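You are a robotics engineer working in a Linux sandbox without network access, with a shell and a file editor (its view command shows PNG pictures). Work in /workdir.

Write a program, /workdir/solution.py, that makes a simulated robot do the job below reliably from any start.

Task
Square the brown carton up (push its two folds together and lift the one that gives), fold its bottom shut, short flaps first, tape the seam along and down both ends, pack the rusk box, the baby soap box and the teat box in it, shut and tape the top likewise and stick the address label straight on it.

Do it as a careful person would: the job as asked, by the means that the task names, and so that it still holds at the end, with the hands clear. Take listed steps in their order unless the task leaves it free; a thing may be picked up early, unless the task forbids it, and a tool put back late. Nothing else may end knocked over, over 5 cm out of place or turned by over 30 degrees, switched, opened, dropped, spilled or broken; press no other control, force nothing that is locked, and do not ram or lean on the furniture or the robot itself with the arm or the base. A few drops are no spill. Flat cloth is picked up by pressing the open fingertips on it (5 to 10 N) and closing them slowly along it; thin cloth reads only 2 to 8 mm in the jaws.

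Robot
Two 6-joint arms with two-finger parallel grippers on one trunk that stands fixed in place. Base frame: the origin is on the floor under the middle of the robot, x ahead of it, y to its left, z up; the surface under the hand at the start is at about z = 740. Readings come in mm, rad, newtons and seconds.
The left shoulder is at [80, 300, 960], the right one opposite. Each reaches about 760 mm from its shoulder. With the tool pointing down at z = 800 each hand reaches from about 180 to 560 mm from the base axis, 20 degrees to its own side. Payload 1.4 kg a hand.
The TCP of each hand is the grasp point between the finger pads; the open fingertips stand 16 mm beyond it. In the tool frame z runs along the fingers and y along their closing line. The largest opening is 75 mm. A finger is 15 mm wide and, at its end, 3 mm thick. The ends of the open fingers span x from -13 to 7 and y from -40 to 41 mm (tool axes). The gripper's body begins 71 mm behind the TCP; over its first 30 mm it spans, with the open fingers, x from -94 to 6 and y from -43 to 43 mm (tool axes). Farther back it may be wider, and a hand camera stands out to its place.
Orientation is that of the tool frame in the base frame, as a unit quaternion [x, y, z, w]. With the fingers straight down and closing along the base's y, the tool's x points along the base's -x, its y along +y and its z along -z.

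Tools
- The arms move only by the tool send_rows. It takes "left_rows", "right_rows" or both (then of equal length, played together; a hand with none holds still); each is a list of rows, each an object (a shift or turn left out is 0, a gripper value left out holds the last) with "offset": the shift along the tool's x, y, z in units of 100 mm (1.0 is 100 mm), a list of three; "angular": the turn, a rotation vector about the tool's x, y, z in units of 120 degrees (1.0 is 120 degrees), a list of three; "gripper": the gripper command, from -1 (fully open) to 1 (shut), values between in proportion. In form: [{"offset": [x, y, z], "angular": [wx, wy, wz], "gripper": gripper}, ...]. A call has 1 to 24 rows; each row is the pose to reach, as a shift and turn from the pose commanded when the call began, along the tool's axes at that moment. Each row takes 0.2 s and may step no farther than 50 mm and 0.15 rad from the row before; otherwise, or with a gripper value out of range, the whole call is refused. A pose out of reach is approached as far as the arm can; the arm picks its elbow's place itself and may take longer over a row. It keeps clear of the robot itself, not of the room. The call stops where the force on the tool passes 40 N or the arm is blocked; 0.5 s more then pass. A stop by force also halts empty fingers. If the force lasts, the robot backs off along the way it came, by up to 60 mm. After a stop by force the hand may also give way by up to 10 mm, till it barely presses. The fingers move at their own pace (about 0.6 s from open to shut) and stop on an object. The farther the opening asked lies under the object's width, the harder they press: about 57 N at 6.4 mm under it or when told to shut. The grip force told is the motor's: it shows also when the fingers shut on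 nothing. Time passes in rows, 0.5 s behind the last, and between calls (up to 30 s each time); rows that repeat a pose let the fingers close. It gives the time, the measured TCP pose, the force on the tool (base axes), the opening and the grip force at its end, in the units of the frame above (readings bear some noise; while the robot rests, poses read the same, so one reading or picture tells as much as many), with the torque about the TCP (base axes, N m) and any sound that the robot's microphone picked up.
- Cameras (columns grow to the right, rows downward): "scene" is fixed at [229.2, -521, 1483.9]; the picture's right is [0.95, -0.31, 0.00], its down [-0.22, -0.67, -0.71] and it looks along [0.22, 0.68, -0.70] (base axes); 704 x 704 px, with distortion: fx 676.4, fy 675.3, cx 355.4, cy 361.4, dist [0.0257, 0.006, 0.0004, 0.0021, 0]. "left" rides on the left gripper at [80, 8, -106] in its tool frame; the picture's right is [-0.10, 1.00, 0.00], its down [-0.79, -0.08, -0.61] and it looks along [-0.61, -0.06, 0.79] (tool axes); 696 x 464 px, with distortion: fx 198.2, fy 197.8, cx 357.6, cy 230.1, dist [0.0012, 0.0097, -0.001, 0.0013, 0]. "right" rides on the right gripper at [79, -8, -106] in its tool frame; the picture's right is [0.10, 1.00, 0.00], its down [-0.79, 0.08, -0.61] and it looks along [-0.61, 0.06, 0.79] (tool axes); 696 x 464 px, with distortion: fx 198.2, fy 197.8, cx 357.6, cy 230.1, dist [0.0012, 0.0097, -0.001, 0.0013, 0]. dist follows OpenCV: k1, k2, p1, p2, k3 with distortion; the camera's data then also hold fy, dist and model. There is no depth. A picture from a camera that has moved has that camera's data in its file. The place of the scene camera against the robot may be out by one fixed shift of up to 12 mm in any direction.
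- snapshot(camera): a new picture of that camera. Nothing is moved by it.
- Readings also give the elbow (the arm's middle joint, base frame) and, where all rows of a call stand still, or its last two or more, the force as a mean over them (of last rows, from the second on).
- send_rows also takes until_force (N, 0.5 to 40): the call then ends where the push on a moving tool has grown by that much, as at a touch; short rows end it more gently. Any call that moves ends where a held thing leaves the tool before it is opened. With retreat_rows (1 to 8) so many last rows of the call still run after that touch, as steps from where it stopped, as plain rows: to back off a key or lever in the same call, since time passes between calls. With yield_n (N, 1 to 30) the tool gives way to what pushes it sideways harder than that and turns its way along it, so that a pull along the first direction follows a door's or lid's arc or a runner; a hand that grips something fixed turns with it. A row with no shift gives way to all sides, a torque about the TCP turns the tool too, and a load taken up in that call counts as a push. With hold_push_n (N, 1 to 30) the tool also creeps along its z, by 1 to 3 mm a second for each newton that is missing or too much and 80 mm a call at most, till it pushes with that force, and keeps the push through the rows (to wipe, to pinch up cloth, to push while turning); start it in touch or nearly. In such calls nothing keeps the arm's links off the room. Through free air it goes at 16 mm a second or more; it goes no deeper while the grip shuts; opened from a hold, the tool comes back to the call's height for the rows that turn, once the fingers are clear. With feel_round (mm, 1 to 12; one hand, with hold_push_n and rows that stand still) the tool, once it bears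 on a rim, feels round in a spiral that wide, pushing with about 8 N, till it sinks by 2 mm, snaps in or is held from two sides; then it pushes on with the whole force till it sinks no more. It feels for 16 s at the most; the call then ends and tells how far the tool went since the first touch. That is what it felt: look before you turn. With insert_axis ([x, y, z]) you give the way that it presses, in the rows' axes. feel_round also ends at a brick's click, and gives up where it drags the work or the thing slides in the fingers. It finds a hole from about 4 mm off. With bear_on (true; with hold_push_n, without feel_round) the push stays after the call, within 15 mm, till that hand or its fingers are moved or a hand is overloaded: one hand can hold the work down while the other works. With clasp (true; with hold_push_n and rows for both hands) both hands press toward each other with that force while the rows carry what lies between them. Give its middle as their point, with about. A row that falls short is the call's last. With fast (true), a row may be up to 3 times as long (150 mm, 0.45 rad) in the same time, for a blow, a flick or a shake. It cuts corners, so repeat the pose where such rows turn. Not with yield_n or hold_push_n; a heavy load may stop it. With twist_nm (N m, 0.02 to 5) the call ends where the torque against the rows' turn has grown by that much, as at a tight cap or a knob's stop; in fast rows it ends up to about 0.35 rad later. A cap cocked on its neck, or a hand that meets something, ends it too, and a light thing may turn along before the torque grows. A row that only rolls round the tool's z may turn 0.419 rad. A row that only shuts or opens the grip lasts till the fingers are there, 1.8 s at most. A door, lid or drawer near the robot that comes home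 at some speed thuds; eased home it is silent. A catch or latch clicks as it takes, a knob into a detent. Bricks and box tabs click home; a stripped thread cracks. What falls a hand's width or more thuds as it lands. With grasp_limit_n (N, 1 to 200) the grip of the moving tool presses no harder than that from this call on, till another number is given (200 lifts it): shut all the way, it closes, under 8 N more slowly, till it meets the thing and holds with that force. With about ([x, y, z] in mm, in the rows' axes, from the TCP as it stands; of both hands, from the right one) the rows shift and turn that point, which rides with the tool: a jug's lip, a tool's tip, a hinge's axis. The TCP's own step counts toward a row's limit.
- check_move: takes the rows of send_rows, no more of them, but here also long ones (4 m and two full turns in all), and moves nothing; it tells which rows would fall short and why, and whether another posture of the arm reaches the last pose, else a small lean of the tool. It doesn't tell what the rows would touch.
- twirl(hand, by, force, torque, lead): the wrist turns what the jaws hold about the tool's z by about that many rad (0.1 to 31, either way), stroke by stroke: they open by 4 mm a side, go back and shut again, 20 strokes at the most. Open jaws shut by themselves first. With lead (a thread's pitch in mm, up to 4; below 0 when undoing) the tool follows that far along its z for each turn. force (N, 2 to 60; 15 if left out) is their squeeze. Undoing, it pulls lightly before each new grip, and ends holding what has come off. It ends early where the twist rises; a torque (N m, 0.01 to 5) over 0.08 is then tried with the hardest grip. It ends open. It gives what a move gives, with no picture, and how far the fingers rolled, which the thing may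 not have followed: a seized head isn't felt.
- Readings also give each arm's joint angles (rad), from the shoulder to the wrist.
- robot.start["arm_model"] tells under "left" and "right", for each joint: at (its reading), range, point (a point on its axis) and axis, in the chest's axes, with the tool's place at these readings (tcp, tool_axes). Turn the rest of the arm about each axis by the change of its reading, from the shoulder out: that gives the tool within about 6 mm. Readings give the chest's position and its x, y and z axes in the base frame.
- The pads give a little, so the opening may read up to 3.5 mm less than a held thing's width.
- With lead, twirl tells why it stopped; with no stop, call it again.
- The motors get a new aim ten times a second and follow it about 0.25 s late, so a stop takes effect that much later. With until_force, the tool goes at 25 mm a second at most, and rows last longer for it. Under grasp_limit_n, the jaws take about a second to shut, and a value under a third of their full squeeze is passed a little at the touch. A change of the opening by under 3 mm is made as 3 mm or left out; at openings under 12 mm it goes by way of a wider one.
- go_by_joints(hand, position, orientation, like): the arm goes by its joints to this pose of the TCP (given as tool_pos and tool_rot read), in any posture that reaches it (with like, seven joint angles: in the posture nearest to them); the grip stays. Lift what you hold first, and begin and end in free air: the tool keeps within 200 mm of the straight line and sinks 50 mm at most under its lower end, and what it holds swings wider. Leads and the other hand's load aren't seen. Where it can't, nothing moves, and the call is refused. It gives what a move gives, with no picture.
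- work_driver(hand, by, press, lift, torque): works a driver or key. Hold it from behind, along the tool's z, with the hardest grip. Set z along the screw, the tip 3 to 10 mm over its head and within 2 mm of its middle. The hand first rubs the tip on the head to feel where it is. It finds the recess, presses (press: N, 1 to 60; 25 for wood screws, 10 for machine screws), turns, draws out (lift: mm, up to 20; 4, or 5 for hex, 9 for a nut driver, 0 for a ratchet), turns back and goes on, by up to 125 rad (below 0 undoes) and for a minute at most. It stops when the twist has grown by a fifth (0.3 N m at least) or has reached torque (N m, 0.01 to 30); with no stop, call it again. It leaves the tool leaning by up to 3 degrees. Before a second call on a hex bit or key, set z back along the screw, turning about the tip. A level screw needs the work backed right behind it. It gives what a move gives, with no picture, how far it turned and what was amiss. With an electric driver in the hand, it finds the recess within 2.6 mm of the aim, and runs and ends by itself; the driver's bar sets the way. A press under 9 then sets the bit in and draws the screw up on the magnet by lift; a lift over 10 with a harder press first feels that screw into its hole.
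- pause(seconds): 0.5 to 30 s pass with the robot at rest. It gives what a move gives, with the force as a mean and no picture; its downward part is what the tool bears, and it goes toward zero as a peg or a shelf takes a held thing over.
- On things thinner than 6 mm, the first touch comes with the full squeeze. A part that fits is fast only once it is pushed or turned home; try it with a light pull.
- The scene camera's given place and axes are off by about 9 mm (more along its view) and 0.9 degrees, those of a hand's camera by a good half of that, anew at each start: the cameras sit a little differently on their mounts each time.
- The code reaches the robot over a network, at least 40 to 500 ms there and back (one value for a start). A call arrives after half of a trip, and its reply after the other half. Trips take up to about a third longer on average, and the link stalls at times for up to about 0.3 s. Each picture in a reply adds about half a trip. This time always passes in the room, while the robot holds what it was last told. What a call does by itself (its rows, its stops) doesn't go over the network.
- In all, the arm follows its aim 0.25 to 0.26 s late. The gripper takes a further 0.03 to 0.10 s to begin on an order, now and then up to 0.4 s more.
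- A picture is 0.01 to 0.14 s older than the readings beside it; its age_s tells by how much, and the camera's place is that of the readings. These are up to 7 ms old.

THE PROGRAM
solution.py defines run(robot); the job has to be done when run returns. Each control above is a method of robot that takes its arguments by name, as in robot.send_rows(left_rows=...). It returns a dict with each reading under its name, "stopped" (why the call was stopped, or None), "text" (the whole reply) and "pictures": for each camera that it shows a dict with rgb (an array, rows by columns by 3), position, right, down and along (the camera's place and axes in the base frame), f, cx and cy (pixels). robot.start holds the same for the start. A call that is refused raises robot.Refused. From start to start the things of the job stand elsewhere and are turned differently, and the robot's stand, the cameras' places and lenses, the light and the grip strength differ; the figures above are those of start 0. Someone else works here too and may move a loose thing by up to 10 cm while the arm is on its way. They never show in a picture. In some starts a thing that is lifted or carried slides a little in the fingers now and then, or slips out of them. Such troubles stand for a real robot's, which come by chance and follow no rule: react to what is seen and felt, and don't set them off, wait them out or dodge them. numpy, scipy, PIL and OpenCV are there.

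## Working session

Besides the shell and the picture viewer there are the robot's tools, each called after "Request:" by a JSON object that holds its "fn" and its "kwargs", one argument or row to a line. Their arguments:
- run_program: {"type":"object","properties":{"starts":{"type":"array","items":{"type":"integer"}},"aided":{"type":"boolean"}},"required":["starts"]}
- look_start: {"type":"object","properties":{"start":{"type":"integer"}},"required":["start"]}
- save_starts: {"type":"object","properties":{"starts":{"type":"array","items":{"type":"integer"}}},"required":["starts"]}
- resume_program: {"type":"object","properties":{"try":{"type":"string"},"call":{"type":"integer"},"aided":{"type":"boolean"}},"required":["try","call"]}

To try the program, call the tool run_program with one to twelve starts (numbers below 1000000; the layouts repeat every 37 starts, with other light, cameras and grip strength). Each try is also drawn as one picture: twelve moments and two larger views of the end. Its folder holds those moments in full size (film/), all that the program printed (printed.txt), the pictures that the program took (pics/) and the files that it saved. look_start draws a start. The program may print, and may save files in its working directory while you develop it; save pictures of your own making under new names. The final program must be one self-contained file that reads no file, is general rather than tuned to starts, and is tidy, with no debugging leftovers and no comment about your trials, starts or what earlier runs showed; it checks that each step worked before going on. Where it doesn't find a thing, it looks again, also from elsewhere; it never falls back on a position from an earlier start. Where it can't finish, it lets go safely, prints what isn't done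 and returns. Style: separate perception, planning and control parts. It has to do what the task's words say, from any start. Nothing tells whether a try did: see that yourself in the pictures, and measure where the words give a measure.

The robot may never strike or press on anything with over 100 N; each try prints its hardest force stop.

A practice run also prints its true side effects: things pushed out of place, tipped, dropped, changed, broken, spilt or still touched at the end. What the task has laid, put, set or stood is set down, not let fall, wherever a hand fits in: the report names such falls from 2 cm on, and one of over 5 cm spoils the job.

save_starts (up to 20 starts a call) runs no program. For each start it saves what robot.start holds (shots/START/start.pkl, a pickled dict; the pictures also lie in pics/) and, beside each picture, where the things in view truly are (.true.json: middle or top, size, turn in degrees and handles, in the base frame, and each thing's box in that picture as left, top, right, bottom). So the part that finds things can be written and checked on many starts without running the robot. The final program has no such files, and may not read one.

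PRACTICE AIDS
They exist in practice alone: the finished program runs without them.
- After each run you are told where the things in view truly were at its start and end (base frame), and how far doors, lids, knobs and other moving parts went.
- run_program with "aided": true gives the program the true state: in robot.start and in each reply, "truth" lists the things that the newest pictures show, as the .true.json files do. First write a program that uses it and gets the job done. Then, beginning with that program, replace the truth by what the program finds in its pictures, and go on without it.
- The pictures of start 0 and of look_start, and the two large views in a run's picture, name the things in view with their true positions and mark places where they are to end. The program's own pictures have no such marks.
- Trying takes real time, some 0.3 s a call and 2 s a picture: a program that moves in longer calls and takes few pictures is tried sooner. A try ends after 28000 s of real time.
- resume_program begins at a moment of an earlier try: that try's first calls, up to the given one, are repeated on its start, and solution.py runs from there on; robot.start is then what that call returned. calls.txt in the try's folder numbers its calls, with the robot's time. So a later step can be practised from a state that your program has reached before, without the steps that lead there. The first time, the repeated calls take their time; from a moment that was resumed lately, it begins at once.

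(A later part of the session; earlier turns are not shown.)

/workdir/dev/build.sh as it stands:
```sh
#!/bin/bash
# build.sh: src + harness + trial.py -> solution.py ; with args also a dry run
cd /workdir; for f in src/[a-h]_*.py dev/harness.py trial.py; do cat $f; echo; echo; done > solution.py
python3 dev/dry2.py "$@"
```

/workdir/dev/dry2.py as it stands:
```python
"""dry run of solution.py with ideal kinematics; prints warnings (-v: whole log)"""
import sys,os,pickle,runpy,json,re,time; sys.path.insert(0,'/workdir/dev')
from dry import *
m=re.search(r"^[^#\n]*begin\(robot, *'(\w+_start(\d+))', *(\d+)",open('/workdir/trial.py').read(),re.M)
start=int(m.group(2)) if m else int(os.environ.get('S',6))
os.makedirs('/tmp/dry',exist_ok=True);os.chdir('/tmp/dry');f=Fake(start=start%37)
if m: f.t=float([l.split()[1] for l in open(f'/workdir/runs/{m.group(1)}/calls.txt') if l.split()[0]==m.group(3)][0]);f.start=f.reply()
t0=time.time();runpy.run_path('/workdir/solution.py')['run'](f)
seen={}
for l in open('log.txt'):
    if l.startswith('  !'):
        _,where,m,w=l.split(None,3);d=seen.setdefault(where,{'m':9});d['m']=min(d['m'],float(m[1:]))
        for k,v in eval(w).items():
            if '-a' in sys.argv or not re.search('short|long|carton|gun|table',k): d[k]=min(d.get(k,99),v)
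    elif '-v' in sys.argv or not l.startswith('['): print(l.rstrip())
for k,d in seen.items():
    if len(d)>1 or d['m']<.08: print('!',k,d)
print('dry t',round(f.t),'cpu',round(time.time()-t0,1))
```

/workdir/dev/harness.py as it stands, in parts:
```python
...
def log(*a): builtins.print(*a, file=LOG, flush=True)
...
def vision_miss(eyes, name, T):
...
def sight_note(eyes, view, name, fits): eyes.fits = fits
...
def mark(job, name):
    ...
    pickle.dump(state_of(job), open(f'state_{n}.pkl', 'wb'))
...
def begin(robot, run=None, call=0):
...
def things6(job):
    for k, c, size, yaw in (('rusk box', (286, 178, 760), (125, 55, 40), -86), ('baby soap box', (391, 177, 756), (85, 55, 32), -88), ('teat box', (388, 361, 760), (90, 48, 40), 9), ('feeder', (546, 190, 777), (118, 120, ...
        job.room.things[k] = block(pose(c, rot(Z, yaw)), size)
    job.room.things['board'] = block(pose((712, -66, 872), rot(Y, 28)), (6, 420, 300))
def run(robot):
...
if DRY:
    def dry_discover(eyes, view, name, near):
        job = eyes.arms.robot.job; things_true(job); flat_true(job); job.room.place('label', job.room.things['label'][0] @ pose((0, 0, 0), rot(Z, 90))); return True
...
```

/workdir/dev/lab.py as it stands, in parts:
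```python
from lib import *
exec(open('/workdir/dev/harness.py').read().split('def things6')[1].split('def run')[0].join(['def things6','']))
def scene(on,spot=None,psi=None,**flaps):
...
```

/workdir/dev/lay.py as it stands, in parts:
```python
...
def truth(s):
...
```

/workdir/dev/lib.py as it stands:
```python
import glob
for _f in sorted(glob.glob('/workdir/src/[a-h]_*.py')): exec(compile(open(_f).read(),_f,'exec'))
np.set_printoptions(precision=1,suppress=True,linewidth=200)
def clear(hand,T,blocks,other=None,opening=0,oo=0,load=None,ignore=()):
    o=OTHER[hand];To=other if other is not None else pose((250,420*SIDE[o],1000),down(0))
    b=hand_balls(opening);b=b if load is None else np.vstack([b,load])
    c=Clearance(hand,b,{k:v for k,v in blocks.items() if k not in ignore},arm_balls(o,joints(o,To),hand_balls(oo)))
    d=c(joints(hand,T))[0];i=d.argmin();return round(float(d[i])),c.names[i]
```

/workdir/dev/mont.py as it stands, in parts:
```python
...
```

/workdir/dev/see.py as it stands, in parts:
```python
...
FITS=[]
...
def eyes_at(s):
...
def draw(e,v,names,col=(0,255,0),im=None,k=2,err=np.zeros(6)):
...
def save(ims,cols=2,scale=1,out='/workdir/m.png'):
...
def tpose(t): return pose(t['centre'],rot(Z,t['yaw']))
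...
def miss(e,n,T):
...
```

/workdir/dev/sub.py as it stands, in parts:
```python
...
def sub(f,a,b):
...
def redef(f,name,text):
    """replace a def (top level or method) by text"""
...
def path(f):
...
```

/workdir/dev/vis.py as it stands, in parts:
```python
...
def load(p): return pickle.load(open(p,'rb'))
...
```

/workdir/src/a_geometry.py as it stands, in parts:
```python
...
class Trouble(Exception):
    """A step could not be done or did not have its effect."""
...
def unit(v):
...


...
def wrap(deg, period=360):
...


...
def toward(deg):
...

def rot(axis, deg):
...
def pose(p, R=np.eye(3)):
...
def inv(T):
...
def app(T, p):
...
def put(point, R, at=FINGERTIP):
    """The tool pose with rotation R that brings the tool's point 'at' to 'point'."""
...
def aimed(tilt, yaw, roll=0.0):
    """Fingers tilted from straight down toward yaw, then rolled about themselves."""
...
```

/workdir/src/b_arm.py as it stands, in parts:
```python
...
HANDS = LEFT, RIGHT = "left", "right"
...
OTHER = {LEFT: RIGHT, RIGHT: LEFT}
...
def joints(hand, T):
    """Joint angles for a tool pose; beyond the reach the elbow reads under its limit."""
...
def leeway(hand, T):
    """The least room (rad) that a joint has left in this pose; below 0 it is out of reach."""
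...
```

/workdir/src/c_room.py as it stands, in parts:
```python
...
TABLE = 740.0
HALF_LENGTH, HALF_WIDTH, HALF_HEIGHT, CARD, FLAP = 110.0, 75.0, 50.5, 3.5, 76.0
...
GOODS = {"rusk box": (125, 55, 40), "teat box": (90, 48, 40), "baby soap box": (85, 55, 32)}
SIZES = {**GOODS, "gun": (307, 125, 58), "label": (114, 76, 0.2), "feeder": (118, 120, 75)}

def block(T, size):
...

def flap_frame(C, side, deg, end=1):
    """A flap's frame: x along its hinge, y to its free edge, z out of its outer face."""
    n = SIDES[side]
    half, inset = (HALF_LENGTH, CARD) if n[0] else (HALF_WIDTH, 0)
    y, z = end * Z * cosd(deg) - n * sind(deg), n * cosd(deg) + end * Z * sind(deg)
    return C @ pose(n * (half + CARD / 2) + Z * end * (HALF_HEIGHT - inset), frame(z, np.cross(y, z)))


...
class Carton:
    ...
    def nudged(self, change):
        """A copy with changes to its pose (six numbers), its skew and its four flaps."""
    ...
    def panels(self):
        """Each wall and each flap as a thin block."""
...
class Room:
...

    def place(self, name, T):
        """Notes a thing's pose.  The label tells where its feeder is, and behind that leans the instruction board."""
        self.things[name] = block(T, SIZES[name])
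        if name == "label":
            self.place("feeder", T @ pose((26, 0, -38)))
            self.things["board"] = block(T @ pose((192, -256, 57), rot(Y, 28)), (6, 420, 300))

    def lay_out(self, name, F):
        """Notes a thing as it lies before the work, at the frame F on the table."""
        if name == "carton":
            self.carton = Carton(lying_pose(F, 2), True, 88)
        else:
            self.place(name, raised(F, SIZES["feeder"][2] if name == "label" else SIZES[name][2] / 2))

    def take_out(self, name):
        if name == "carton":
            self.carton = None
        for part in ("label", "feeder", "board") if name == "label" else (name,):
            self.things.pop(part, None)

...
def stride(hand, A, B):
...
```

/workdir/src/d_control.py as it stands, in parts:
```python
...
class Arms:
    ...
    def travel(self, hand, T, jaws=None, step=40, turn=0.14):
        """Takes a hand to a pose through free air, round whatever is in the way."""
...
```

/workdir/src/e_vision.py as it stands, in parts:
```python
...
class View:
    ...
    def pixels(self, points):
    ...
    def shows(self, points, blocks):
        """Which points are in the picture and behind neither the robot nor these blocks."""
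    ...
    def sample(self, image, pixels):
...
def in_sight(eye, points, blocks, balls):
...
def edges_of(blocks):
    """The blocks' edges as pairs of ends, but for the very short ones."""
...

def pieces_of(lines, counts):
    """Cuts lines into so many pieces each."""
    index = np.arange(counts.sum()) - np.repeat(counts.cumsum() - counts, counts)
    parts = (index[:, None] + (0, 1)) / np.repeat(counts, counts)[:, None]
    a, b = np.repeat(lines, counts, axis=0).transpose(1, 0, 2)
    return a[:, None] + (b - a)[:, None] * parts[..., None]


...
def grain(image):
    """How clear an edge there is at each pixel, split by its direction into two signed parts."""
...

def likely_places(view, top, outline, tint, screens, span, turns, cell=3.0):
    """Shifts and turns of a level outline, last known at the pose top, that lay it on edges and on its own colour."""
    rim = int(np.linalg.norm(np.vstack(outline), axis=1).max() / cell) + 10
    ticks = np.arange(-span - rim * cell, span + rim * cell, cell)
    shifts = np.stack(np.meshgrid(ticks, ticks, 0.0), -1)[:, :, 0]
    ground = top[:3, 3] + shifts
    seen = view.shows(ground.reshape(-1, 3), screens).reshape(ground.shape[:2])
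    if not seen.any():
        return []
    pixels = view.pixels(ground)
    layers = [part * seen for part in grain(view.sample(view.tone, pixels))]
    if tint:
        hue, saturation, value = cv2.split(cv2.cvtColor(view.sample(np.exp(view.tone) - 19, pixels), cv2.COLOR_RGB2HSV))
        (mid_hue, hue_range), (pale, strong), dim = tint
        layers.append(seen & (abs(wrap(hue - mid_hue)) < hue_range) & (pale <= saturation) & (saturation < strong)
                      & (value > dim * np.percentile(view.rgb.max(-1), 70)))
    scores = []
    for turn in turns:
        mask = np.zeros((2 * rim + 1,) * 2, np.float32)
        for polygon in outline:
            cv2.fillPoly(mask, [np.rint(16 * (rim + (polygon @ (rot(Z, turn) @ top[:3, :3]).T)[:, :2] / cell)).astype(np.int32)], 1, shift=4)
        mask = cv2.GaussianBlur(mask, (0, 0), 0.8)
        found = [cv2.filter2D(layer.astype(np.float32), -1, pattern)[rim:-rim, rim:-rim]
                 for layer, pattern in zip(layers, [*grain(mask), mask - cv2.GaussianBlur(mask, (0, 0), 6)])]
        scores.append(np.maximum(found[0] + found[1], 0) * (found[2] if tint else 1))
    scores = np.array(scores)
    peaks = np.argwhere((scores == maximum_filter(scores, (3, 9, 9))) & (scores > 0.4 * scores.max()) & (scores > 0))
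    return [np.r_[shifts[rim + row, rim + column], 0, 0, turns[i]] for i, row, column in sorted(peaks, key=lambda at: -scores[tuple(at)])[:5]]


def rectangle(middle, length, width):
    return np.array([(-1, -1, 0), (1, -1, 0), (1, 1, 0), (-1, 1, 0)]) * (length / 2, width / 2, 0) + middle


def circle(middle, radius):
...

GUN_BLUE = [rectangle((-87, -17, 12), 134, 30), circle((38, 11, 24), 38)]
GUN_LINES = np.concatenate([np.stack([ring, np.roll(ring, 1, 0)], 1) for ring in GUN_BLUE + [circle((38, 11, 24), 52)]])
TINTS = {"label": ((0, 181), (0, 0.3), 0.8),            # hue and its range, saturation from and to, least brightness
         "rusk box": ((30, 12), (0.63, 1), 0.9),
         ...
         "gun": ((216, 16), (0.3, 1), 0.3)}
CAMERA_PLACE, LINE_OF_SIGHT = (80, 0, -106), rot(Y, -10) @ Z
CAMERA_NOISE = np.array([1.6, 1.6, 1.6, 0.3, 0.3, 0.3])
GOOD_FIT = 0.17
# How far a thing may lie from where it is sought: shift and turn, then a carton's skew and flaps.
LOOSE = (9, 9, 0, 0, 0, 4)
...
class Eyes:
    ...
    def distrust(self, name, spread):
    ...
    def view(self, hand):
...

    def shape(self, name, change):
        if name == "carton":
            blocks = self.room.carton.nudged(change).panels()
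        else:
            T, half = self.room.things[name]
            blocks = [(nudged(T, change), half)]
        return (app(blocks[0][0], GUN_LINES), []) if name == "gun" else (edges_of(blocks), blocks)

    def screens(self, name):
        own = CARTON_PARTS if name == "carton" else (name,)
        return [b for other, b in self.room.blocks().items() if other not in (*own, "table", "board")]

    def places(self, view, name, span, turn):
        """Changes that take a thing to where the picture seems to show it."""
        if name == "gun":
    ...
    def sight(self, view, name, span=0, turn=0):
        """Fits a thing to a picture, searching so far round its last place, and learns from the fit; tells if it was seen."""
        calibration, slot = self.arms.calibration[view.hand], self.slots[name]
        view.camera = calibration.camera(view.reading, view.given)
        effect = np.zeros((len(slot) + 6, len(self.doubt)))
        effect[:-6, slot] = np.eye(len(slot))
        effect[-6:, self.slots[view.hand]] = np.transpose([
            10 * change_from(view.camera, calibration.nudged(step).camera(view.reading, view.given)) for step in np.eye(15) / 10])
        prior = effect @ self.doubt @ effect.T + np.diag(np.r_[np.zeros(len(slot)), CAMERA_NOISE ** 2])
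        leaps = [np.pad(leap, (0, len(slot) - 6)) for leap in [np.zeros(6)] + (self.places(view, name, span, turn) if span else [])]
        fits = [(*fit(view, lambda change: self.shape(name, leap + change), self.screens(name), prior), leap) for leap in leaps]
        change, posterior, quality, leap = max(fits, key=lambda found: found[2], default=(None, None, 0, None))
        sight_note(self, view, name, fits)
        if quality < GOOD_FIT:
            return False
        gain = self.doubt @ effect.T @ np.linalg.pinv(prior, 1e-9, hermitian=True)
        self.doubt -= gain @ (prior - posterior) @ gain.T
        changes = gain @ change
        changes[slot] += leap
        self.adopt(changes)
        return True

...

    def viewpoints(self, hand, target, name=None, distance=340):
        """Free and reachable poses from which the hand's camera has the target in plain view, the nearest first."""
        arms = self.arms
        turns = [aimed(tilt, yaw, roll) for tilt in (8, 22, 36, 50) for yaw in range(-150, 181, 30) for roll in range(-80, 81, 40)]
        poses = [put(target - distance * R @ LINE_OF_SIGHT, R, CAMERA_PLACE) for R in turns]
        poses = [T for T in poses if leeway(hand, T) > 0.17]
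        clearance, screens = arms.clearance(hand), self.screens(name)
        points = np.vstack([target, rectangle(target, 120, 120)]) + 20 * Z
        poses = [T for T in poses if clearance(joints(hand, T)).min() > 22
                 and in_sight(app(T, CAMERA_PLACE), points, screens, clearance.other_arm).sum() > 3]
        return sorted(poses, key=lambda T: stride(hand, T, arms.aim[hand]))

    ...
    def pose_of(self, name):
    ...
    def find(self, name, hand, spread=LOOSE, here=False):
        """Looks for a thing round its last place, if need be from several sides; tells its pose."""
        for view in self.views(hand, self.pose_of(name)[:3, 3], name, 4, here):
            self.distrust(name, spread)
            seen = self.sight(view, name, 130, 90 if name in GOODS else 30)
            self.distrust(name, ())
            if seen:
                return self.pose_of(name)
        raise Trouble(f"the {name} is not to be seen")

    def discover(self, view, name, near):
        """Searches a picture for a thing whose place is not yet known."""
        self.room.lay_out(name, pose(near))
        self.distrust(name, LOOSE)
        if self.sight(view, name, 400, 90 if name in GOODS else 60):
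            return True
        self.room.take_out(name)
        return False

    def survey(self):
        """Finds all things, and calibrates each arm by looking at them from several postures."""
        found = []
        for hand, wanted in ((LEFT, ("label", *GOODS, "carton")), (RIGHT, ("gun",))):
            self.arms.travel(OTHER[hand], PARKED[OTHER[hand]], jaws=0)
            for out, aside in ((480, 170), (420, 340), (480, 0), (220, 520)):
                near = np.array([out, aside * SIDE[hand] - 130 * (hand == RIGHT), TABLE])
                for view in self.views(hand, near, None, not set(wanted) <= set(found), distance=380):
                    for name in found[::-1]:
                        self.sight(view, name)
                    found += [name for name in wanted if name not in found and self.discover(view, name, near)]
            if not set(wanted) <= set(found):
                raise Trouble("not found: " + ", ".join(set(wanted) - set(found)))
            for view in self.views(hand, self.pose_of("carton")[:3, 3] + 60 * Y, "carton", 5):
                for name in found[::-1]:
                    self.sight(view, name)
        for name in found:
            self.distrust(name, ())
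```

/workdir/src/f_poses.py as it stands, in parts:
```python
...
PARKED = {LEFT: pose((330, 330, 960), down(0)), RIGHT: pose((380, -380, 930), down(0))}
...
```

View /workdir/m.png

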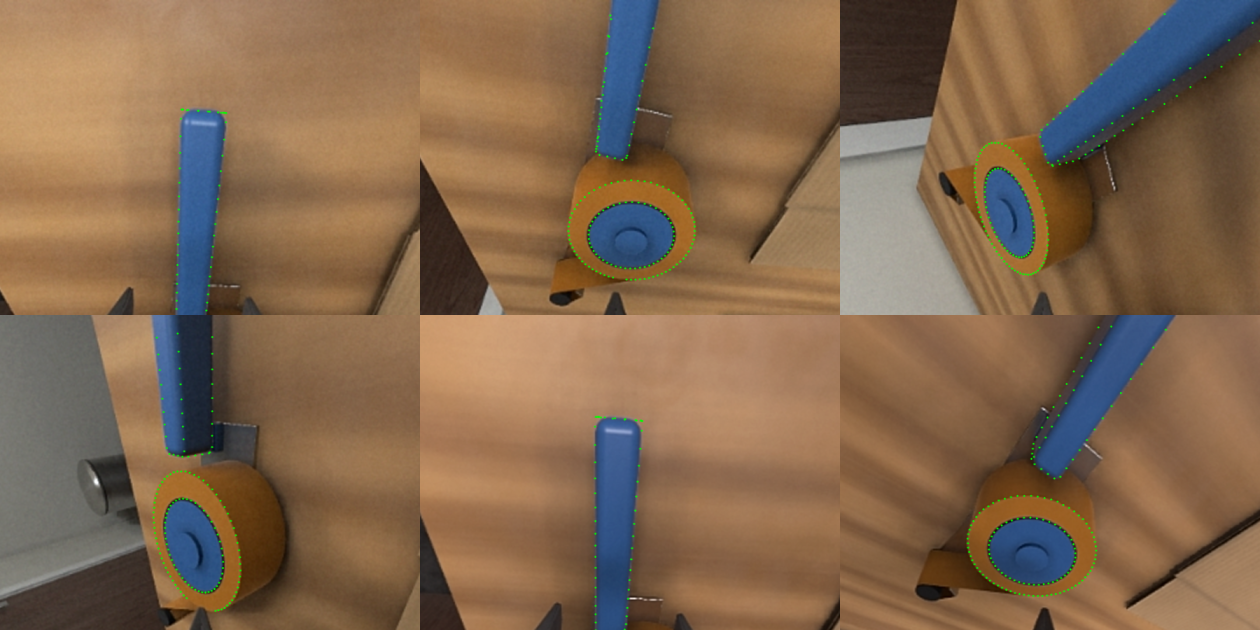

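```bash
cd /workdir && cat > /tmp/e.py <<'E'
import sys;sys.path.insert(0,'/workdir/dev')
from sub import *
sub('e','''GUN_BLUE = [rectangle((-87, -17, 12), 134, 30), circle((38, 11, 24), 38)]
GUN_LINES = np.concatenate([np.stack([ring, np.roll(ring, 1, 0)], 1) for ring in GUN_BLUE + [circle((38, 11, 24), 52)]])
''','''GUN_HANDLE, GUN_HUB = (-86.5, -17.5, 1), (37.5, 10, 24.7)
GUN_BLUE = [rectangle(GUN_HANDLE, 131, 26), circle(GUN_HUB, 37)]
GUN_RINGS = np.concatenate([np.stack([ring, np.roll(ring, 1, 0)], 1) for ring in (circle(GUN_HUB, 37), circle(GUN_HUB, 54))])
''')
redef('e','shape','''
    def shape(self, name, change):
        """The lines that a thing shows, and the blocks of its own that may hide them."""
        if name == "carton":
            carton = self.room.carton
            blocks = carton.nudged(change).panels()
            return edges_of(blocks)[plain_edges(carton)], blocks
        T = nudged(self.pose_of(name), change)
        if name == "gun":
            blocks = [block(T @ pose(GUN_HANDLE), (129, 21.3, 26))]
            return np.concatenate([edges_of(blocks), app(T, GUN_RINGS)]), blocks
        blocks = [block(T, SIZES[name])]
        return edges_of(blocks), blocks
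''')
sub('e','''def pieces_of(''','''def plain_edges(carton):
    """Which of a carton's edges can be made out: not the hinges of flaps that stand straight."""
    heights = app(inv(carton.pose), edges_of(carton.panels()))[..., 2]
    straight = [end for end, is_open in ((1, max(carton.flaps.values()) < 25), (-1, carton.other_end_open)) if is_open]
    return (abs(heights[..., None] - HALF_HEIGHT * np.array(straight)) > 6).any(1).all(1)


def pieces_of(''')
sub('e','GOOD_FIT = 0.17','GOOD_FIT, SURE_FIT = 0.18, 0.28     # the quality that shows a thing where it was, and somewhere else')
sub('e','''        change, posterior, quality, leap = max(fits, key=lambda found: found[2], default=(None, None, 0, None))
        sight_note(self, view, name, fits)
        if quality < GOOD_FIT:''','''        change, posterior, quality, leap = max(fits, key=lambda found: found[2])
        sight_note(self, view, name, fits)
        if quality < (SURE_FIT if span else GOOD_FIT):''')
redef('e','discover','''
    def discover(self, view, name):
        """Searches a picture for a thing whose place is not yet known."""
        self.room.lay_out(name, pose((340, 1.3 * view.given[1, 3] - 100, TABLE)))
        self.distrust(name, LOOSE)
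        if self.sight(view, name, 380, 90 if name in GOODS else 60):
            return True
        self.room.take_out(name)
        return False
''')
E
python3 /tmp/e.py
cat > /tmp/t.py <<'E'
import sys;sys.path.insert(0,'/workdir/dev')
from see import *
from multiprocessing import Pool
def one(s):
    cv2.setNumThreads(1)
    e=eyes_at(s);T=truth(s);out=f'{s:2d} '+' '.join(str(e.arms.read[h][:3,3].astype(int)) for h in HANDS if s<6);found=[]
    for h in HANDS:
        v=e.view(h);out+=' '+h[0].upper()
        for n in found[::-1]: e.sight(v,n)
        for n in ('label',*GOODS,'carton','gun'):
            if n in found: continue
            ok=e.discover(v,n);q=sorted(f[2] for f in FITS)
            if ok:
                found.append(n);m=miss(e,n,T);out+=f' {n[0]}{q[-1]*100:.0f}'+('?' if m is None else '' if abs(m).max()<25 else '!!')
            else: out+=f' ({n[0]}{q[-1]*100:.0f})'
    return out
t=time.time()
for o in Pool(2).map(one,range(37)): print(o)
print(time.time()-t)
E
OMP_NUM_THREADS=1 OPENBLAS_NUM_THREADS=1 python3 /tmp/t.py
```

```text
 0 [252 305 956] [271  34 956] L l59 r49 t44 b53 c38 (g8) R g35?
 1 [321  89 957] [ 325 -222  956] L l32!! r48 (t18) (b14) c29!! (g7) R t42!! b37 (g3)
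 2 [ 282  277 1008] [272   8 977] L l59 r45 t56 b52 c42 (g4) R g38?
 3 [336 205 956] [ 264  -68 1003] L l63 r47 t37 b57 c37 (g9) R g45?
 4 [334 213 956] [ 317 -108  956] L l45 r46 t35 b48 c37 (g10) R g43?
 5 [307 247 956] [273 -19 956] L l57 r41 t44 b50 c35? (g6) R g38?
 6  L l59 r38 t45 b46 c37 (g10) R g44?
 7  L l55 r45 t28!! b54 c29!! (g5) R g28?
 8  L l54 r40 (t19) b49 c34? (g4) R (t7) g46?
 9  L l54 r44 (t20) b54 c31!! (g4) R (t8) g44?
10  L l31!! (r21) (t16) (b16) (c28) (g18) R r35 (t7) b40 c29 (g19)
11  L l59 r41 t43 b39 c37 (g5) R g36?
12  L l50 r42 t53 b42 c35 (g7) R (g18)
13  L l59 r46 t44 b54 c35 (g5) R g34?
14  L l58 r35 t52 b48 c40 (g8) R (g20)
15  L l29!! r29 (t21) b29 (c26) (g6) R (t20) c33!! (g5)
16  L l57 r38 t48 b58 c39 (g6) R g42?
17  L l61!! r40 t39 b51 c32 (g5) R g45?
18  L l34!! (r9) (t17) (b23) (c22) (g5) R r53!! (t9) b42!! (c24) (g6)
19  L l54!! r38 t29 b45 c34 (g6) R g41?
20  L l61 r43 t33!! b53 c37 (g5) R g31?
21  L l58!! r41 t33 b53 c37? (g7) R g31?
22  L l60 r47 (t25) b55 c36 (g5) R (t6) g41?
23  L l58 r48 t43 b54 c39 (g6) R g39?
24  L l60 r49 t40 b48 c36 (g7) R g44?
25  L l61 r38 t34 b46 c39 (g8) R (g26)
26  L l57 r45 t36 b52 c36 (g6) R g39?
27  L l60 r40 t46 b43 c38 (g6) R g41?
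28  L l57 r54 t44 b47 c35 (g4) R g49?
29  L l35!! r45 t40 b48 c39 (g5) R g43?
30  L l46!! r58 t29 b51 c37 (g5) R (g24)
31  L l29!! (r28) t30!! (b20) (c17) (g21) R (r13) (b17) c28 (g27)
32  L l47 r44 t37 b50 (c27) (g13) R c31 g42?
33  L l33!! (r8) (t4) (b8) (c21) (g6) R (r10) (t3) b37!! c31 (g2)
34  L l62 r46 t39 b48 c40 (g4) R g37?
35  L l58 r52 t37 b54 c38 (g7) R g43?
36  L l58 r40 t34 b51 c36 (g7) R g42?
248.50359463691711
```

```bash
cd /workdir && cat > /tmp/t.py <<'E'
import sys;sys.path.insert(0,'/workdir/dev')
from see import *
ims=[]
for s,ns in ((17,['label']),(30,['label']),(10,['label']),(31,['label']),(7,['label','teat box','carton']),(9,['label','carton','teat box'])):
    e=eyes_at(s);T=truth(s);v=e.view(LEFT)
    for n in ns:
        t=time.time();ok=e.discover(v,n);print(s,n,v.given[:3,3],[(round(f[2],2),f[3][[0,1,5]].astype(int).tolist()) for f in FITS[1:]],ok and miss(e,n,T),round(time.time()-t,1))
    ims.append(draw(e,v,[n for n in ns if n in e.room.blocks()],k=1))
save(ims)
E
OMP_NUM_THREADS=1 OPENBLAS_NUM_THREADS=1 python3 /tmp/t.py
```

```text
17 label [ 238.9  242.8 1062.6] [(np.float64(0.43), [229, -17, 0]), (np.float64(0.61), [199, -17, 0])] [-25.   10.6   1.2] 1.5
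30 label [ 247.9  230.2 1082.4] [(np.float64(0.46), [205, -29, 0]), (np.float64(0.33), [223, -32, 0])] [ 28.2 -14.5  -3.5] 0.8
10 label [ 156.2  495.2 1104.1] [(np.float64(0.15), [43, 271, 0]), (np.float64(0.04), [-5, 238, 60]), (np.float64(0.13), [43, 313, 0]), (np.float64(0.22), [43, 232, 0]), (np.float64(0.31), [43, 175, 0])] [-235.2  533.5   -0.8] 1.1
31 label [ 150.   499.2 1084.5] [(np.float64(0.15), [43, 229, 0]), (np.float64(0.28), [244, 379, 60]), (np.float64(0.28), [40, 145, 0]), (np.float64(0.29), [31, -341, 0]), (np.float64(0.14), [46, 367, 0])] [-245.7   16.7   -4. ] 1.5
7 label [ 234.2  248.8 1112.6] [(np.float64(0.55), [289, -2, 0])] [  3.9 -17.5   0.8] 0.8
7 teat box [ 234.2  248.8 1112.6] [(np.float64(0.27), [106, 121, -10]), (np.float64(0.19), [91, 148, 80]), (np.float64(0.09), [79, 103, 70]), (np.float64(0.08), [73, 127, 0])] False 0.9
7 carton [ 234.2  248.8 1112.6] [(np.float64(0.29), [97, -257, 0]), (np.float64(0.21), [94, -23, 0]), (np.float64(0.21), [-161, 241, 0]), (np.float64(0.37), [160, -257, 0]), (np.float64(0.19), [94, 244, 0])] [  6.7 -20.6  -0.1] 2.8
9 label [ 212.2  172.8 1125.9] [(np.float64(0.54), [283, 52, 0])] [ -5.3 -12.1   0.8] 1.1
9 carton [ 212.2  172.8 1125.9] [(np.float64(0.23), [91, -371, 0]), (np.float64(0.31), [88, -212, 0]), (np.float64(0.21), [-170, 40, 0]), (np.float64(0.22), [82, 292, 0]), (np.float64(0.18), [-167, -221, 0])] [-56.6 -16.   -1.3] 3.2
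9 teat box [ 212.2  172.8 1125.9] [(np.float64(0.25), [118, 187, -50]), (np.float64(0.19), [121, 220, 50]), (np.float64(0.08), [94, 244, -90]), (np.float64(0.09), [94, 244, 90]), (np.float64(0.11), [88, 190, 40])] False 1.4
```

View /workdir/m.png

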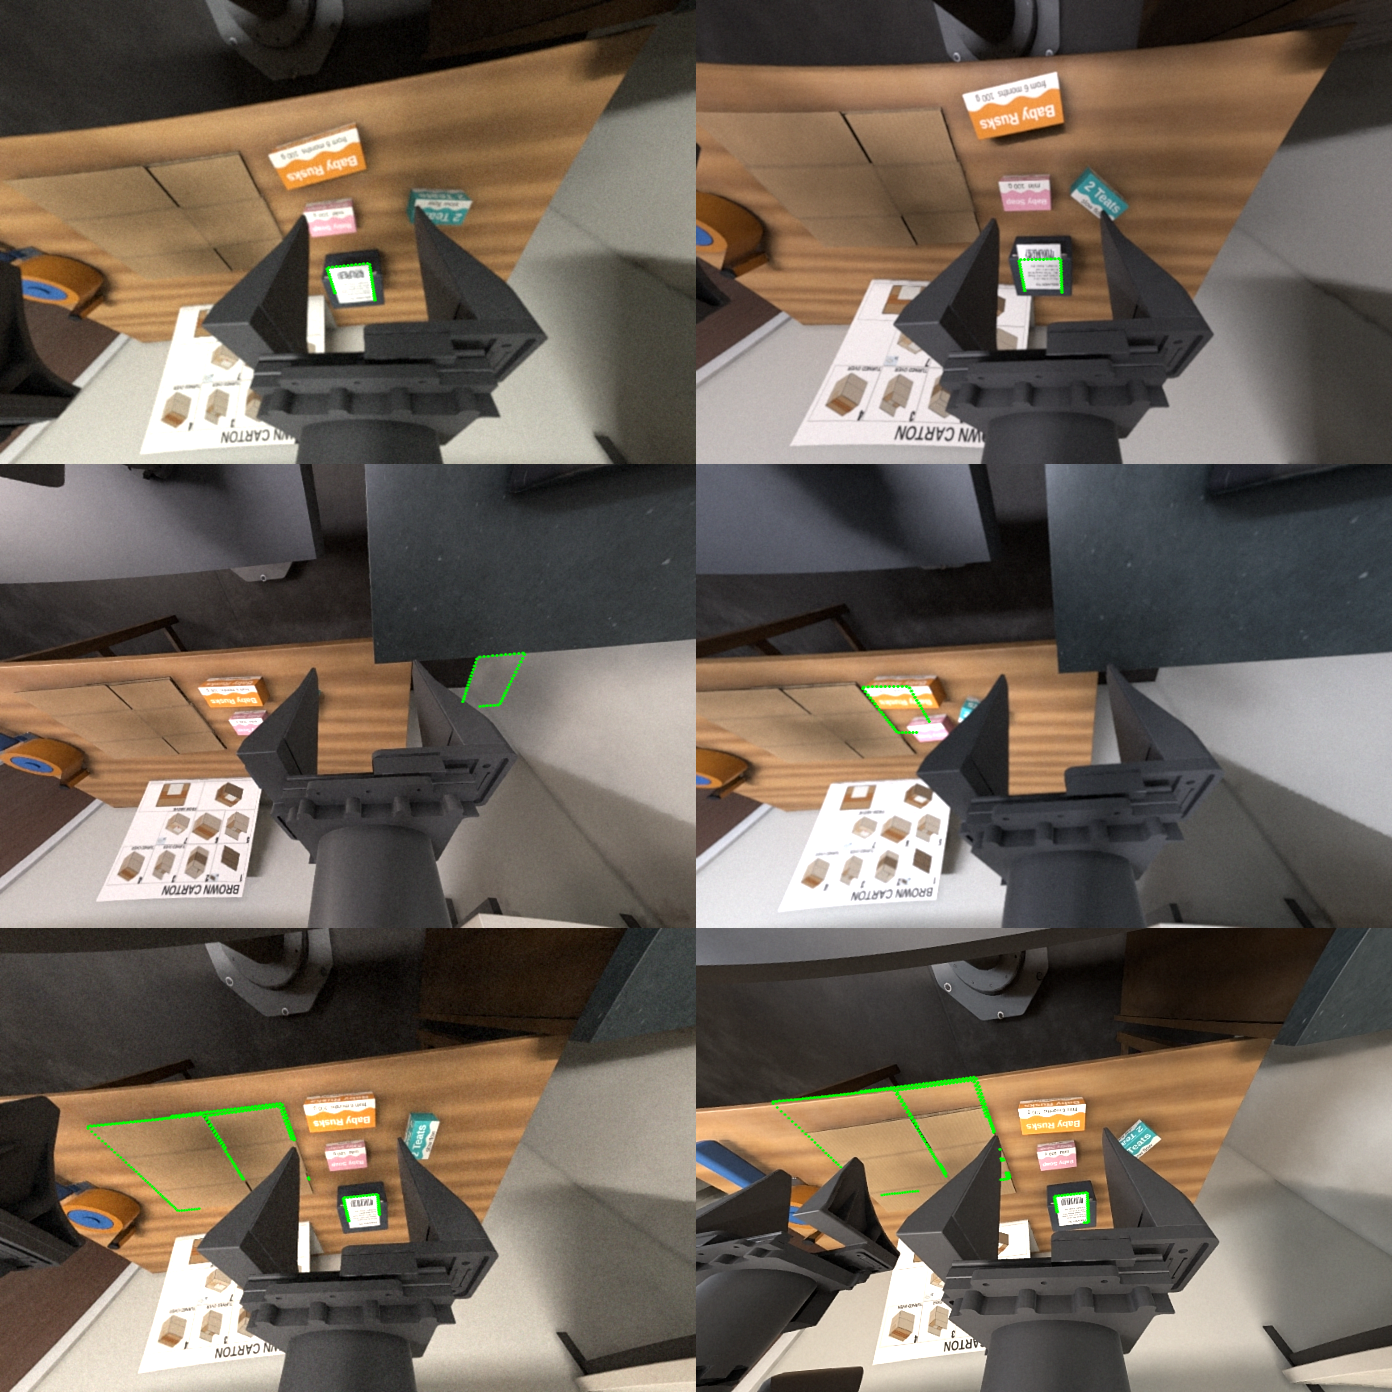

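```bash
cd /workdir && cat > /tmp/t.py <<'E'
import sys;sys.path.insert(0,'/workdir/dev')
from see import *
A=[];B=[]
for s in range(37):
    e=eyes_at(s);T=truth(s)
    if 'brown carton' not in T: continue
    for h in HANDS:
        v=e.view(h);F=tpose(T['brown carton'])@pose((0,0,0),rot(Z,90));hsv=cv2.cvtColor(np.exp(v.tone)-19,cv2.COLOR_RGB2HSV);row=[]
        for (x0,x1,y0,y1) in ((-90,90,-220,70),(-185,-155,-300,100),(-150,100,450,520)):
            P=app(F,np.stack(np.meshgrid(np.arange(x0,x1,4),np.arange(y0,y1,4),0),-1).reshape(-1,3));P=P[v.shows(P,[])]
            if len(P)<50: row.append(np.full((3,3),np.nan));continue
            c=v.sample(hsv,v.pixels(P)[None])[0];row.append(np.percentile(c*[1,100,100/np.percentile(v.rgb.max(-1),70)],[10,50,90],axis=0))
        A.append(row)
A=np.array(A)
for k in range(3):
    for j,n in enumerate('HSV'): print(k,n,*[np.nanpercentile(A[:,k,i,j],[2,10,50,90,98]).round().astype(int) for i in range(3)])
print(np.nanpercentile(A[:,0,1]-A[:,1,1],[2,10,50,90,98],axis=0).T)
E
OMP_NUM_THREADS=1 OPENBLAS_NUM_THREADS=1 python3 /tmp/t.py
```

```text
0 H [26 28 30 32 33] [27 29 30 33 34] [28 30 31 33 35]
0 S [35 37 42 47 49] [36 39 43 48 50] [37 40 45 50 52]
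0 V [ 64  69  81  93 105] [ 82  85  96 110 134] [ 94  98 109 125 142]
1 H [15 21 26 29 30] [25 26 28 30 34] [ 26  28  29  39 327]
1 S [ 7 11 41 51 53] [13 39 47 53 55] [39 46 50 57 66]
1 V [ 15  20  65  99 109] [ 30  45 102 118 128] [106 111 121 137 146]
2 H [25 26 28 29 30] [26 27 29 30 32] [ 28  29  31 175 185]
2 S [17 19 48 53 55] [46 48 52 56 58] [48 51 54 58 60]
2 V [ 60  68  81  93 105] [ 74  81  94 105 114] [ 90  93 107 120 140]
[[ -1.2   1.6   2.4   3.2   3.7]
 [ -8.6  -7.4  -3.5   3.1  29.9]
 [-27.9 -18.3  -6.2  53.7  66.6]]
```

```bash
cd /workdir && cat > /tmp/e.py <<'E'
import sys;sys.path.insert(0,'/workdir/dev')
from sub import *
redef('e','likely_places','''
def likely_places(view, top, outline, tint, screens, span, turns, cell=3.0):
    """Shifts and turns of a level outline, last known at the pose top, that lay it on edges and on its own colour.

    A thing without a tint is as brown as the table, so for it the edges between browns count most.
    """
    def response(layer, pattern):
        return cv2.filter2D(layer.astype(np.float32), -1, pattern / np.maximum(pattern, 0).sum())[rim:-rim, rim:-rim]

    rim = int(np.linalg.norm(np.vstack(outline), axis=1).max() / cell) + 10
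    ticks = np.arange(-span - rim * cell, span + rim * cell, cell)
    shifts = np.stack(np.meshgrid(ticks, ticks, 0.0), -1)[:, :, 0]
    ground = top[:3, 3] + shifts
    seen = view.shows(ground.reshape(-1, 3), screens).reshape(ground.shape[:2])
    tone = view.sample(view.tone, view.pixels(ground))
    coloured = seen & tinted(tone, tint or BROWN, np.percentile(view.rgb.max(-1), 70))
    weight = 1 if tint else 0.25 + (cv2.blur(coloured.astype(np.float32), (11, 11)) > 0.75)
    layers = [part * seen * weight for part in grain(tone)]
    scores = []
    for turn in turns:
        mask = np.zeros((2 * rim + 1,) * 2, np.float32)
        for polygon in outline:
            corners = rim + (polygon @ (rot(Z, turn) @ top[:3, :3]).T)[:, :2] / cell
            cv2.fillPoly(mask, [np.rint(16 * corners).astype(np.int32)], 1, shift=4)
        mask = cv2.GaussianBlur(mask, (0, 0), 0.8)
        edges = sum(cv2.filter2D(layer.astype(np.float32), -1, pattern) for layer, pattern in zip(layers, grain(mask)))
        colour = np.maximum(response(coloured, mask - cv2.GaussianBlur(mask, (0, 0), 6)) - 0.15, 0) if tint else 1
        scores.append(edges[rim:-rim, rim:-rim] * colour * (response(seen, mask) > 0.75))
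    scores = np.array(scores)
    peaks = np.argwhere((scores == maximum_filter(scores, (3, 9, 9))) & (scores > max(0.4 * scores.max(), 0)))
    best = sorted(peaks, key=lambda at: -scores[tuple(at)])[:5]
    return [np.r_[shifts[rim + row, rim + column], 0, 0, turns[i]] for i, row, column in best]
''')
sub('e','def likely_places','''def tinted(tone, tint, brightness):
    hue, saturation, value = cv2.split(cv2.cvtColor(np.exp(tone) - 19, cv2.COLOR_RGB2HSV))
    (mid_hue, hue_range), (pale, strong), dim = tint
    return (abs(wrap(hue - mid_hue)) < hue_range) & (pale <= saturation) & (saturation < strong) & (value > dim * brightness)


def likely_places''')
sub('e','CAMERA_PLACE, LINE_OF_SIGHT = (80, 0, -106), rot(Y, -10) @ Z','''BROWN = ((29, 14), (0.28, 0.75), 0)
CAMERA = pose((80, 0, -106), rot(Y, -12))       # in the tool frame, z through the picture's free part''')
redef('e','viewpoints','''
    def viewpoints(self, hand, points, name):
        """Free and reachable poses from which the hand's camera sees most of these points, the nearest first."""
        def coverage(T):
            x, y, z = app(inv(T @ CAMERA), points).T
            return ((abs(x) < 0.35 * z) & (abs(y) < 1.1 * z) & in_sight((T @ CAMERA)[:3, 3], points, screens, clearance.other_arm)).mean()

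        arms, middle = self.arms, points.mean(0)
        clearance, screens = arms.clearance(hand), self.screens(name)
        least = 170 + 0.8 * np.linalg.norm(points - middle, axis=1).max()
        turns = [aimed(tilt, yaw, roll) for tilt in (8, 22, 36, 50) for yaw in range(-150, 181, 30) for roll in range(-80, 81, 40)]
        poses = [put(middle, R, app(CAMERA, Z * distance)) for R in turns for distance in (least, least + 80)]
        poses = [(coverage(T), T) for T in poses if leeway(hand, T) > 0.17 and clearance(joints(hand, T)).min() > 22]
        enough = max([0.4] + [share - 0.1 for share, _ in poses])
        return sorted((T for share, T in poses if share > enough), key=lambda T: stride(hand, T, arms.aim[hand]))
''')
redef('e','views','''
    def views(self, hand, points, name, count, here=False):
        """Pictures of these points: the first from near by, each further one from as different a posture as there is."""
        used = []
        if here:
            yield self.view(hand)
        poses = self.viewpoints(hand, points, name)
        for _ in poses[:count]:
            used.append(max(poses, key=lambda T: min([stride(hand, T, U) for U in used], default=0)))
            self.arms.travel(hand, used[-1], jaws=None if len(self.arms.load[hand]) else 0)
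            yield self.view(hand)

    def extent(self, name):
        """Points spread over a thing."""
        points = self.shape(name, np.zeros(11))[0].reshape(-1, 3)
        return points[np.unique(np.rint(points / 40), axis=0, return_index=True)[1]]
''')
sub('e','self.views(hand, self.pose_of(name)[:3, 3], name, 4, here)','self.views(hand, self.extent(name), name, 4, here)')
redef('e','discover','''
    def discover(self, view, name, near):
        """Searches a picture for a thing whose place is not yet known."""
        self.room.lay_out(name, pose(near))
        self.distrust(name, LOOSE)
        if self.sight(view, name, 250, 90 if name in GOODS else 60):
            return True
        self.room.take_out(name)
        return False

    def sweep(self):
        """Pictures of the table from left to right, each with the point it was aimed at; then more from other sides."""
        for count in (1, 3):
            for hand, bearing in ((LEFT, 32), (RIGHT, -10), (RIGHT, -42), (RIGHT, -80)):
                near = 500 * toward(bearing) + TABLE * Z
                self.arms.travel(OTHER[hand], PARKED[OTHER[hand]], jaws=0)
                for view in self.views(hand, np.vstack([circle(near, 120), circle(near, 230)]), None, count):
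                    yield view, near
''')
redef('e','survey','''
    def survey(self):
        """Finds all things, and calibrates each arm by looking at them from several postures."""
        found = []
        for view, near in self.sweep():
            for name in found:
                self.sight(view, name)
            found += [name for name in THINGS if name not in found and self.discover(view, name, near)]
            if len(found) == len(THINGS):
                break
        else:
            raise Trouble("not found: " + ", ".join(set(THINGS) - set(found)))
        for hand in HANDS[::-1]:
            self.arms.travel(OTHER[hand], PARKED[OTHER[hand]], jaws=0)
            for view in self.views(hand, np.vstack([self.extent(name) for name in ("carton", "label", "rusk box")]), "carton", 5):
                for name in found:
                    self.sight(view, name)
        for name in found:
            self.distrust(name, ())
''')
sub('c','SIZES = {','THINGS = ("label", *GOODS, "carton", "gun")\nSIZES = {')
sub('c','''The label tells where its feeder is, and behind that leans the instruction board."""''','''The label also tells the places of its feeder, the instructions and the table's end."""''')
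sub('c','''(6, 420, 300))
''','''(6, 420, 300))
            self.things["worktop"] = block(T @ pose((-640, 580, 0)), (640, 600, 200))
''')
sub('c','("label", "feeder", "board") if','("label", "feeder", "board", "worktop") if')
sub('e','(*own, "table", "board")','(*own, "table", "board", "worktop")')
E
python3 /tmp/e.py
cat > trial.py <<'E'
def trial(robot):
    job = begin(robot); arms = job.arms
    job.eyes.survey(); mark(job, 'survey')
    log(*[f'{n[:4]}{vision_miss(job.eyes, n, arms.robot.truth)}' for n in THINGS])
E
S=10 dev/build.sh; S=6 dev/build.sh; python3 dev/mont.py shots/10/pics/*scene.png shots/31/pics/*scene.png shots/1/pics/*scene.png shots/18/pics/*scene.png -c 2 -s .8
```

```text
== survey: call 25 t 35
labe[0,0,0]0 rusk[0,0,0]0 teat[0,0,0]0 baby[0,0,0]0 cart[0,-1,0]~1 gun[100,-9,0]6
dry t 35 cpu 1.2
== survey: call 21 t 27
labe[0,0,0]0 rusk[0,0,0]0 teat[0,0,0]0 baby[0,0,0]0 cart[0,0,0]~1 gun[0,-9,0]6
dry t 27 cpu 1.0
```

View /workdir/m.png

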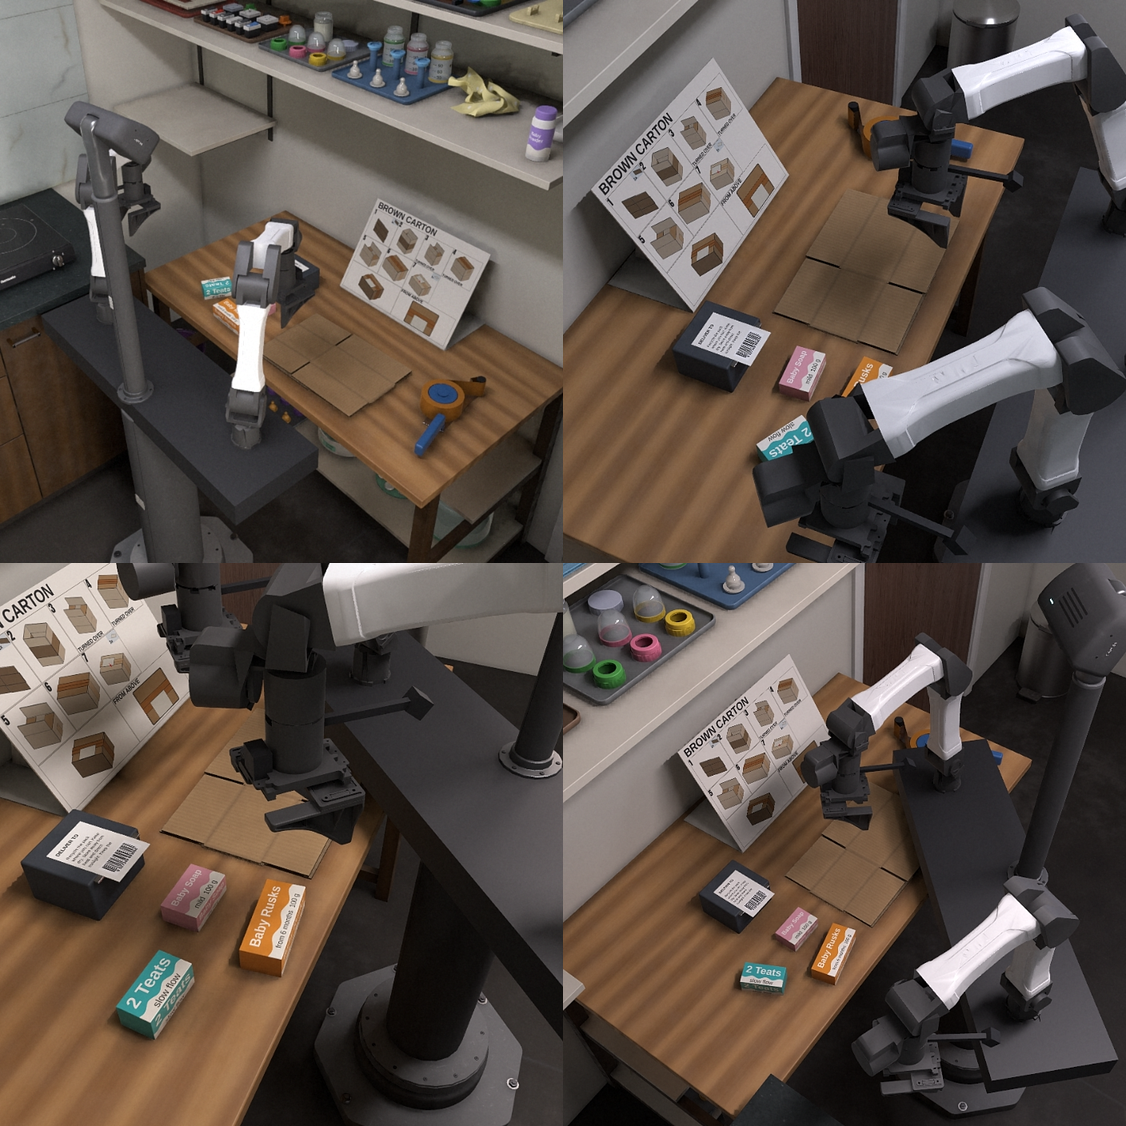

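```bash
cd /workdir && cat > /tmp/t.py <<'E'
import sys;sys.path.insert(0,'/workdir/dev')
from see import *
def ray(s,p,cam='scene',k=.8):
    P=pickle.load(open(f'/workdir/shots/{s}/start.pkl','rb'))['pictures'][cam];L=inv(tpose(truth(s)['address label'])@pose((0,0,0),rot(Z,90)))
    u=cv2.undistortPoints(np.array([[p]],float)/k,np.array([[P['f'],0,P['cx']],[0,P['fy'],P['cy']],[0,0,1]]),np.array(P['dist']))[0,0]
    return app(L,P['position']),L[:3,:3]@unit(u[0]*np.array(P['right'])+u[1]*np.array(P['down'])+P['along'])
A=[];b=[]
for s,ps in ((10,((165,63),(548,193))),(18,((0,752-563),(297,15))),(31,((0,155),(172,8)))):
    for p in ps:
        o,d=ray(s,p);n=unit([d[2],-d[0]]);A.append(n);b.append(n@o[[0,2]])
x=np.linalg.lstsq(np.array(A),np.array(b),rcond=None)[0];print('shelf',x,np.array(A)@x-b)
def hit(s,p,ax,val,**k): o,d=ray(s,p,**k);return o+d*(val-o[ax])/d[ax]
w=hit(10,(283,210),2,-75);print('table back left',w,hit(10,(146,266),2,-75),hit(10,(425,500),2,-75))
c=hit(10,(275,127),0,w[0]+10);print('small',c,hit(10,(192,156),2,c[2]))
print('counter',hit(10,(375,198),2,70,cam='left',k=1),hit(31,(365,207),2,70,cam='left',k=1),hit(18,(195,510),2,70),hit(10,(50,187),2,70))
E
python3 /tmp/t.py
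```

```text
shelf [142.9 443.1] [-74.1  45.3  67.2 -16.7  -1.4 -20.1]
table back left [263.1 350.6 -75. ] [-301.7  375.3  -75. ] [-322.5 -825.4  -75. ]
small [273.1 404.  226.5] [-65.9 413.9 226.5]
counter [-343.7  317.6   70. ] [-350.3  308.6   70. ] [-310.9  333.9   70. ] [-395.1  799.    70. ]
```

```bash
cd /workdir && sed -i '/^A=\[\]/,$d' /tmp/t.py && cat >> /tmp/t.py <<'E'
def hit(s,p,ax,val,**k): o,d=ray(s,p,**k);return o+d*(val-o[ax])/d[ax]
for s,ps in ((10,((165,63),(548,193))),(18,((0,752-563),(297,15))),(31,((0,155),(172,8)))):
    for p in ps: print(s,ray(s,p)[0],*[hit(s,p,2,z).round() for z in (300,400,500)])
E
python3 /tmp/t.py; python3 dev/mont.py shots/10/pics/*scene.png -c 1 -s 1.5 -k 100,0,704,300
```

```text
10 [-1289.5 -1457.7  1363.5] [217. 980. 300.] [ 75. 751. 400.] [-66. 522. 500.]
10 [-1289.5 -1457.7  1363.5] [ 467. -529.  300.] [ 301. -616.  400.] [ 136. -703.  500.]
18 [-763.8  684.6 1428.5] [384.  96. 300.] [282. 148. 400.] [181. 200. 500.]
18 [-763.8  684.6 1428.5] [ 249. -783.  300.] [ 159. -653.  400.] [  69. -523.  500.]
31 [-491.9  629.1 1069.5] [285. -55. 300.] [184.  34. 400.] [ 83. 123. 500.]
31 [-491.9  629.1 1069.5] [ 253. -547.  300.] [ 157. -394.  400.] [  60. -241.  500.]
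```

View /workdir/m.png

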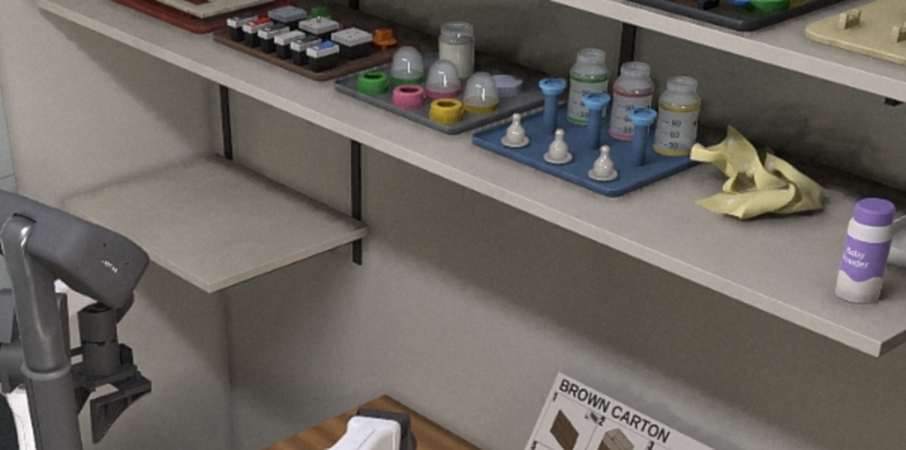

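```bash
cd /workdir && cat > /tmp/e.py <<'E'
import sys;sys.path.insert(0,'/workdir/dev')
from sub import *
redef('c','place','''
    def place(self, name, T):
        self.things[name] = block(T, SIZES[name])
        if name == "label":
            self.things.update({part: (T @ at, half) for part, (at, half) in FITTINGS.items()})
''')
sub('c','("label", "feeder", "board", "worktop") if','(name, *FITTINGS) if')
sub('c',', "feeder": (118, 120, 75)}','}\nFEEDER = (118, 120, 75)')
sub('c','SIZES["feeder"]','FEEDER');sub('g','SIZES["feeder"]','FEEDER')
sub('c','def flap_frame','''# The fixed parts of the workplace, in the frame of the label as it waits on its feeder.
FITTINGS = {"feeder": block(pose((26, 0, -38)), FEEDER),
            "instructions": block(pose((192, -256, 57), rot(Y, 28)), (6, 420, 300)),
            "worktop": block(pose((-640, 590, 0)), (640, 600, 180)),
            "corner shelf": block(pose((100, 600, 225)), (360, 420, 50)),
            "shelves": block(pose((100, 0, 900)), (360, 1800, 600))}


def flap_frame''')
sub('e','(*own, "table", "board", "worktop")','(*own, "table", *FITTINGS) or other == "feeder"')
sub('/workdir/dev/harness.py',"things['board']","things['instructions']")
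E
python3 /tmp/e.py; S=10 dev/build.sh
```

```text
== survey: call 25 t 35
labe[0,0,0]0 rusk[0,0,0]0 teat[0,0,0]0 baby[0,0,0]0 cart[0,-1,0]~1 gun[100,-9,0]6
dry t 35 cpu 1.2
```

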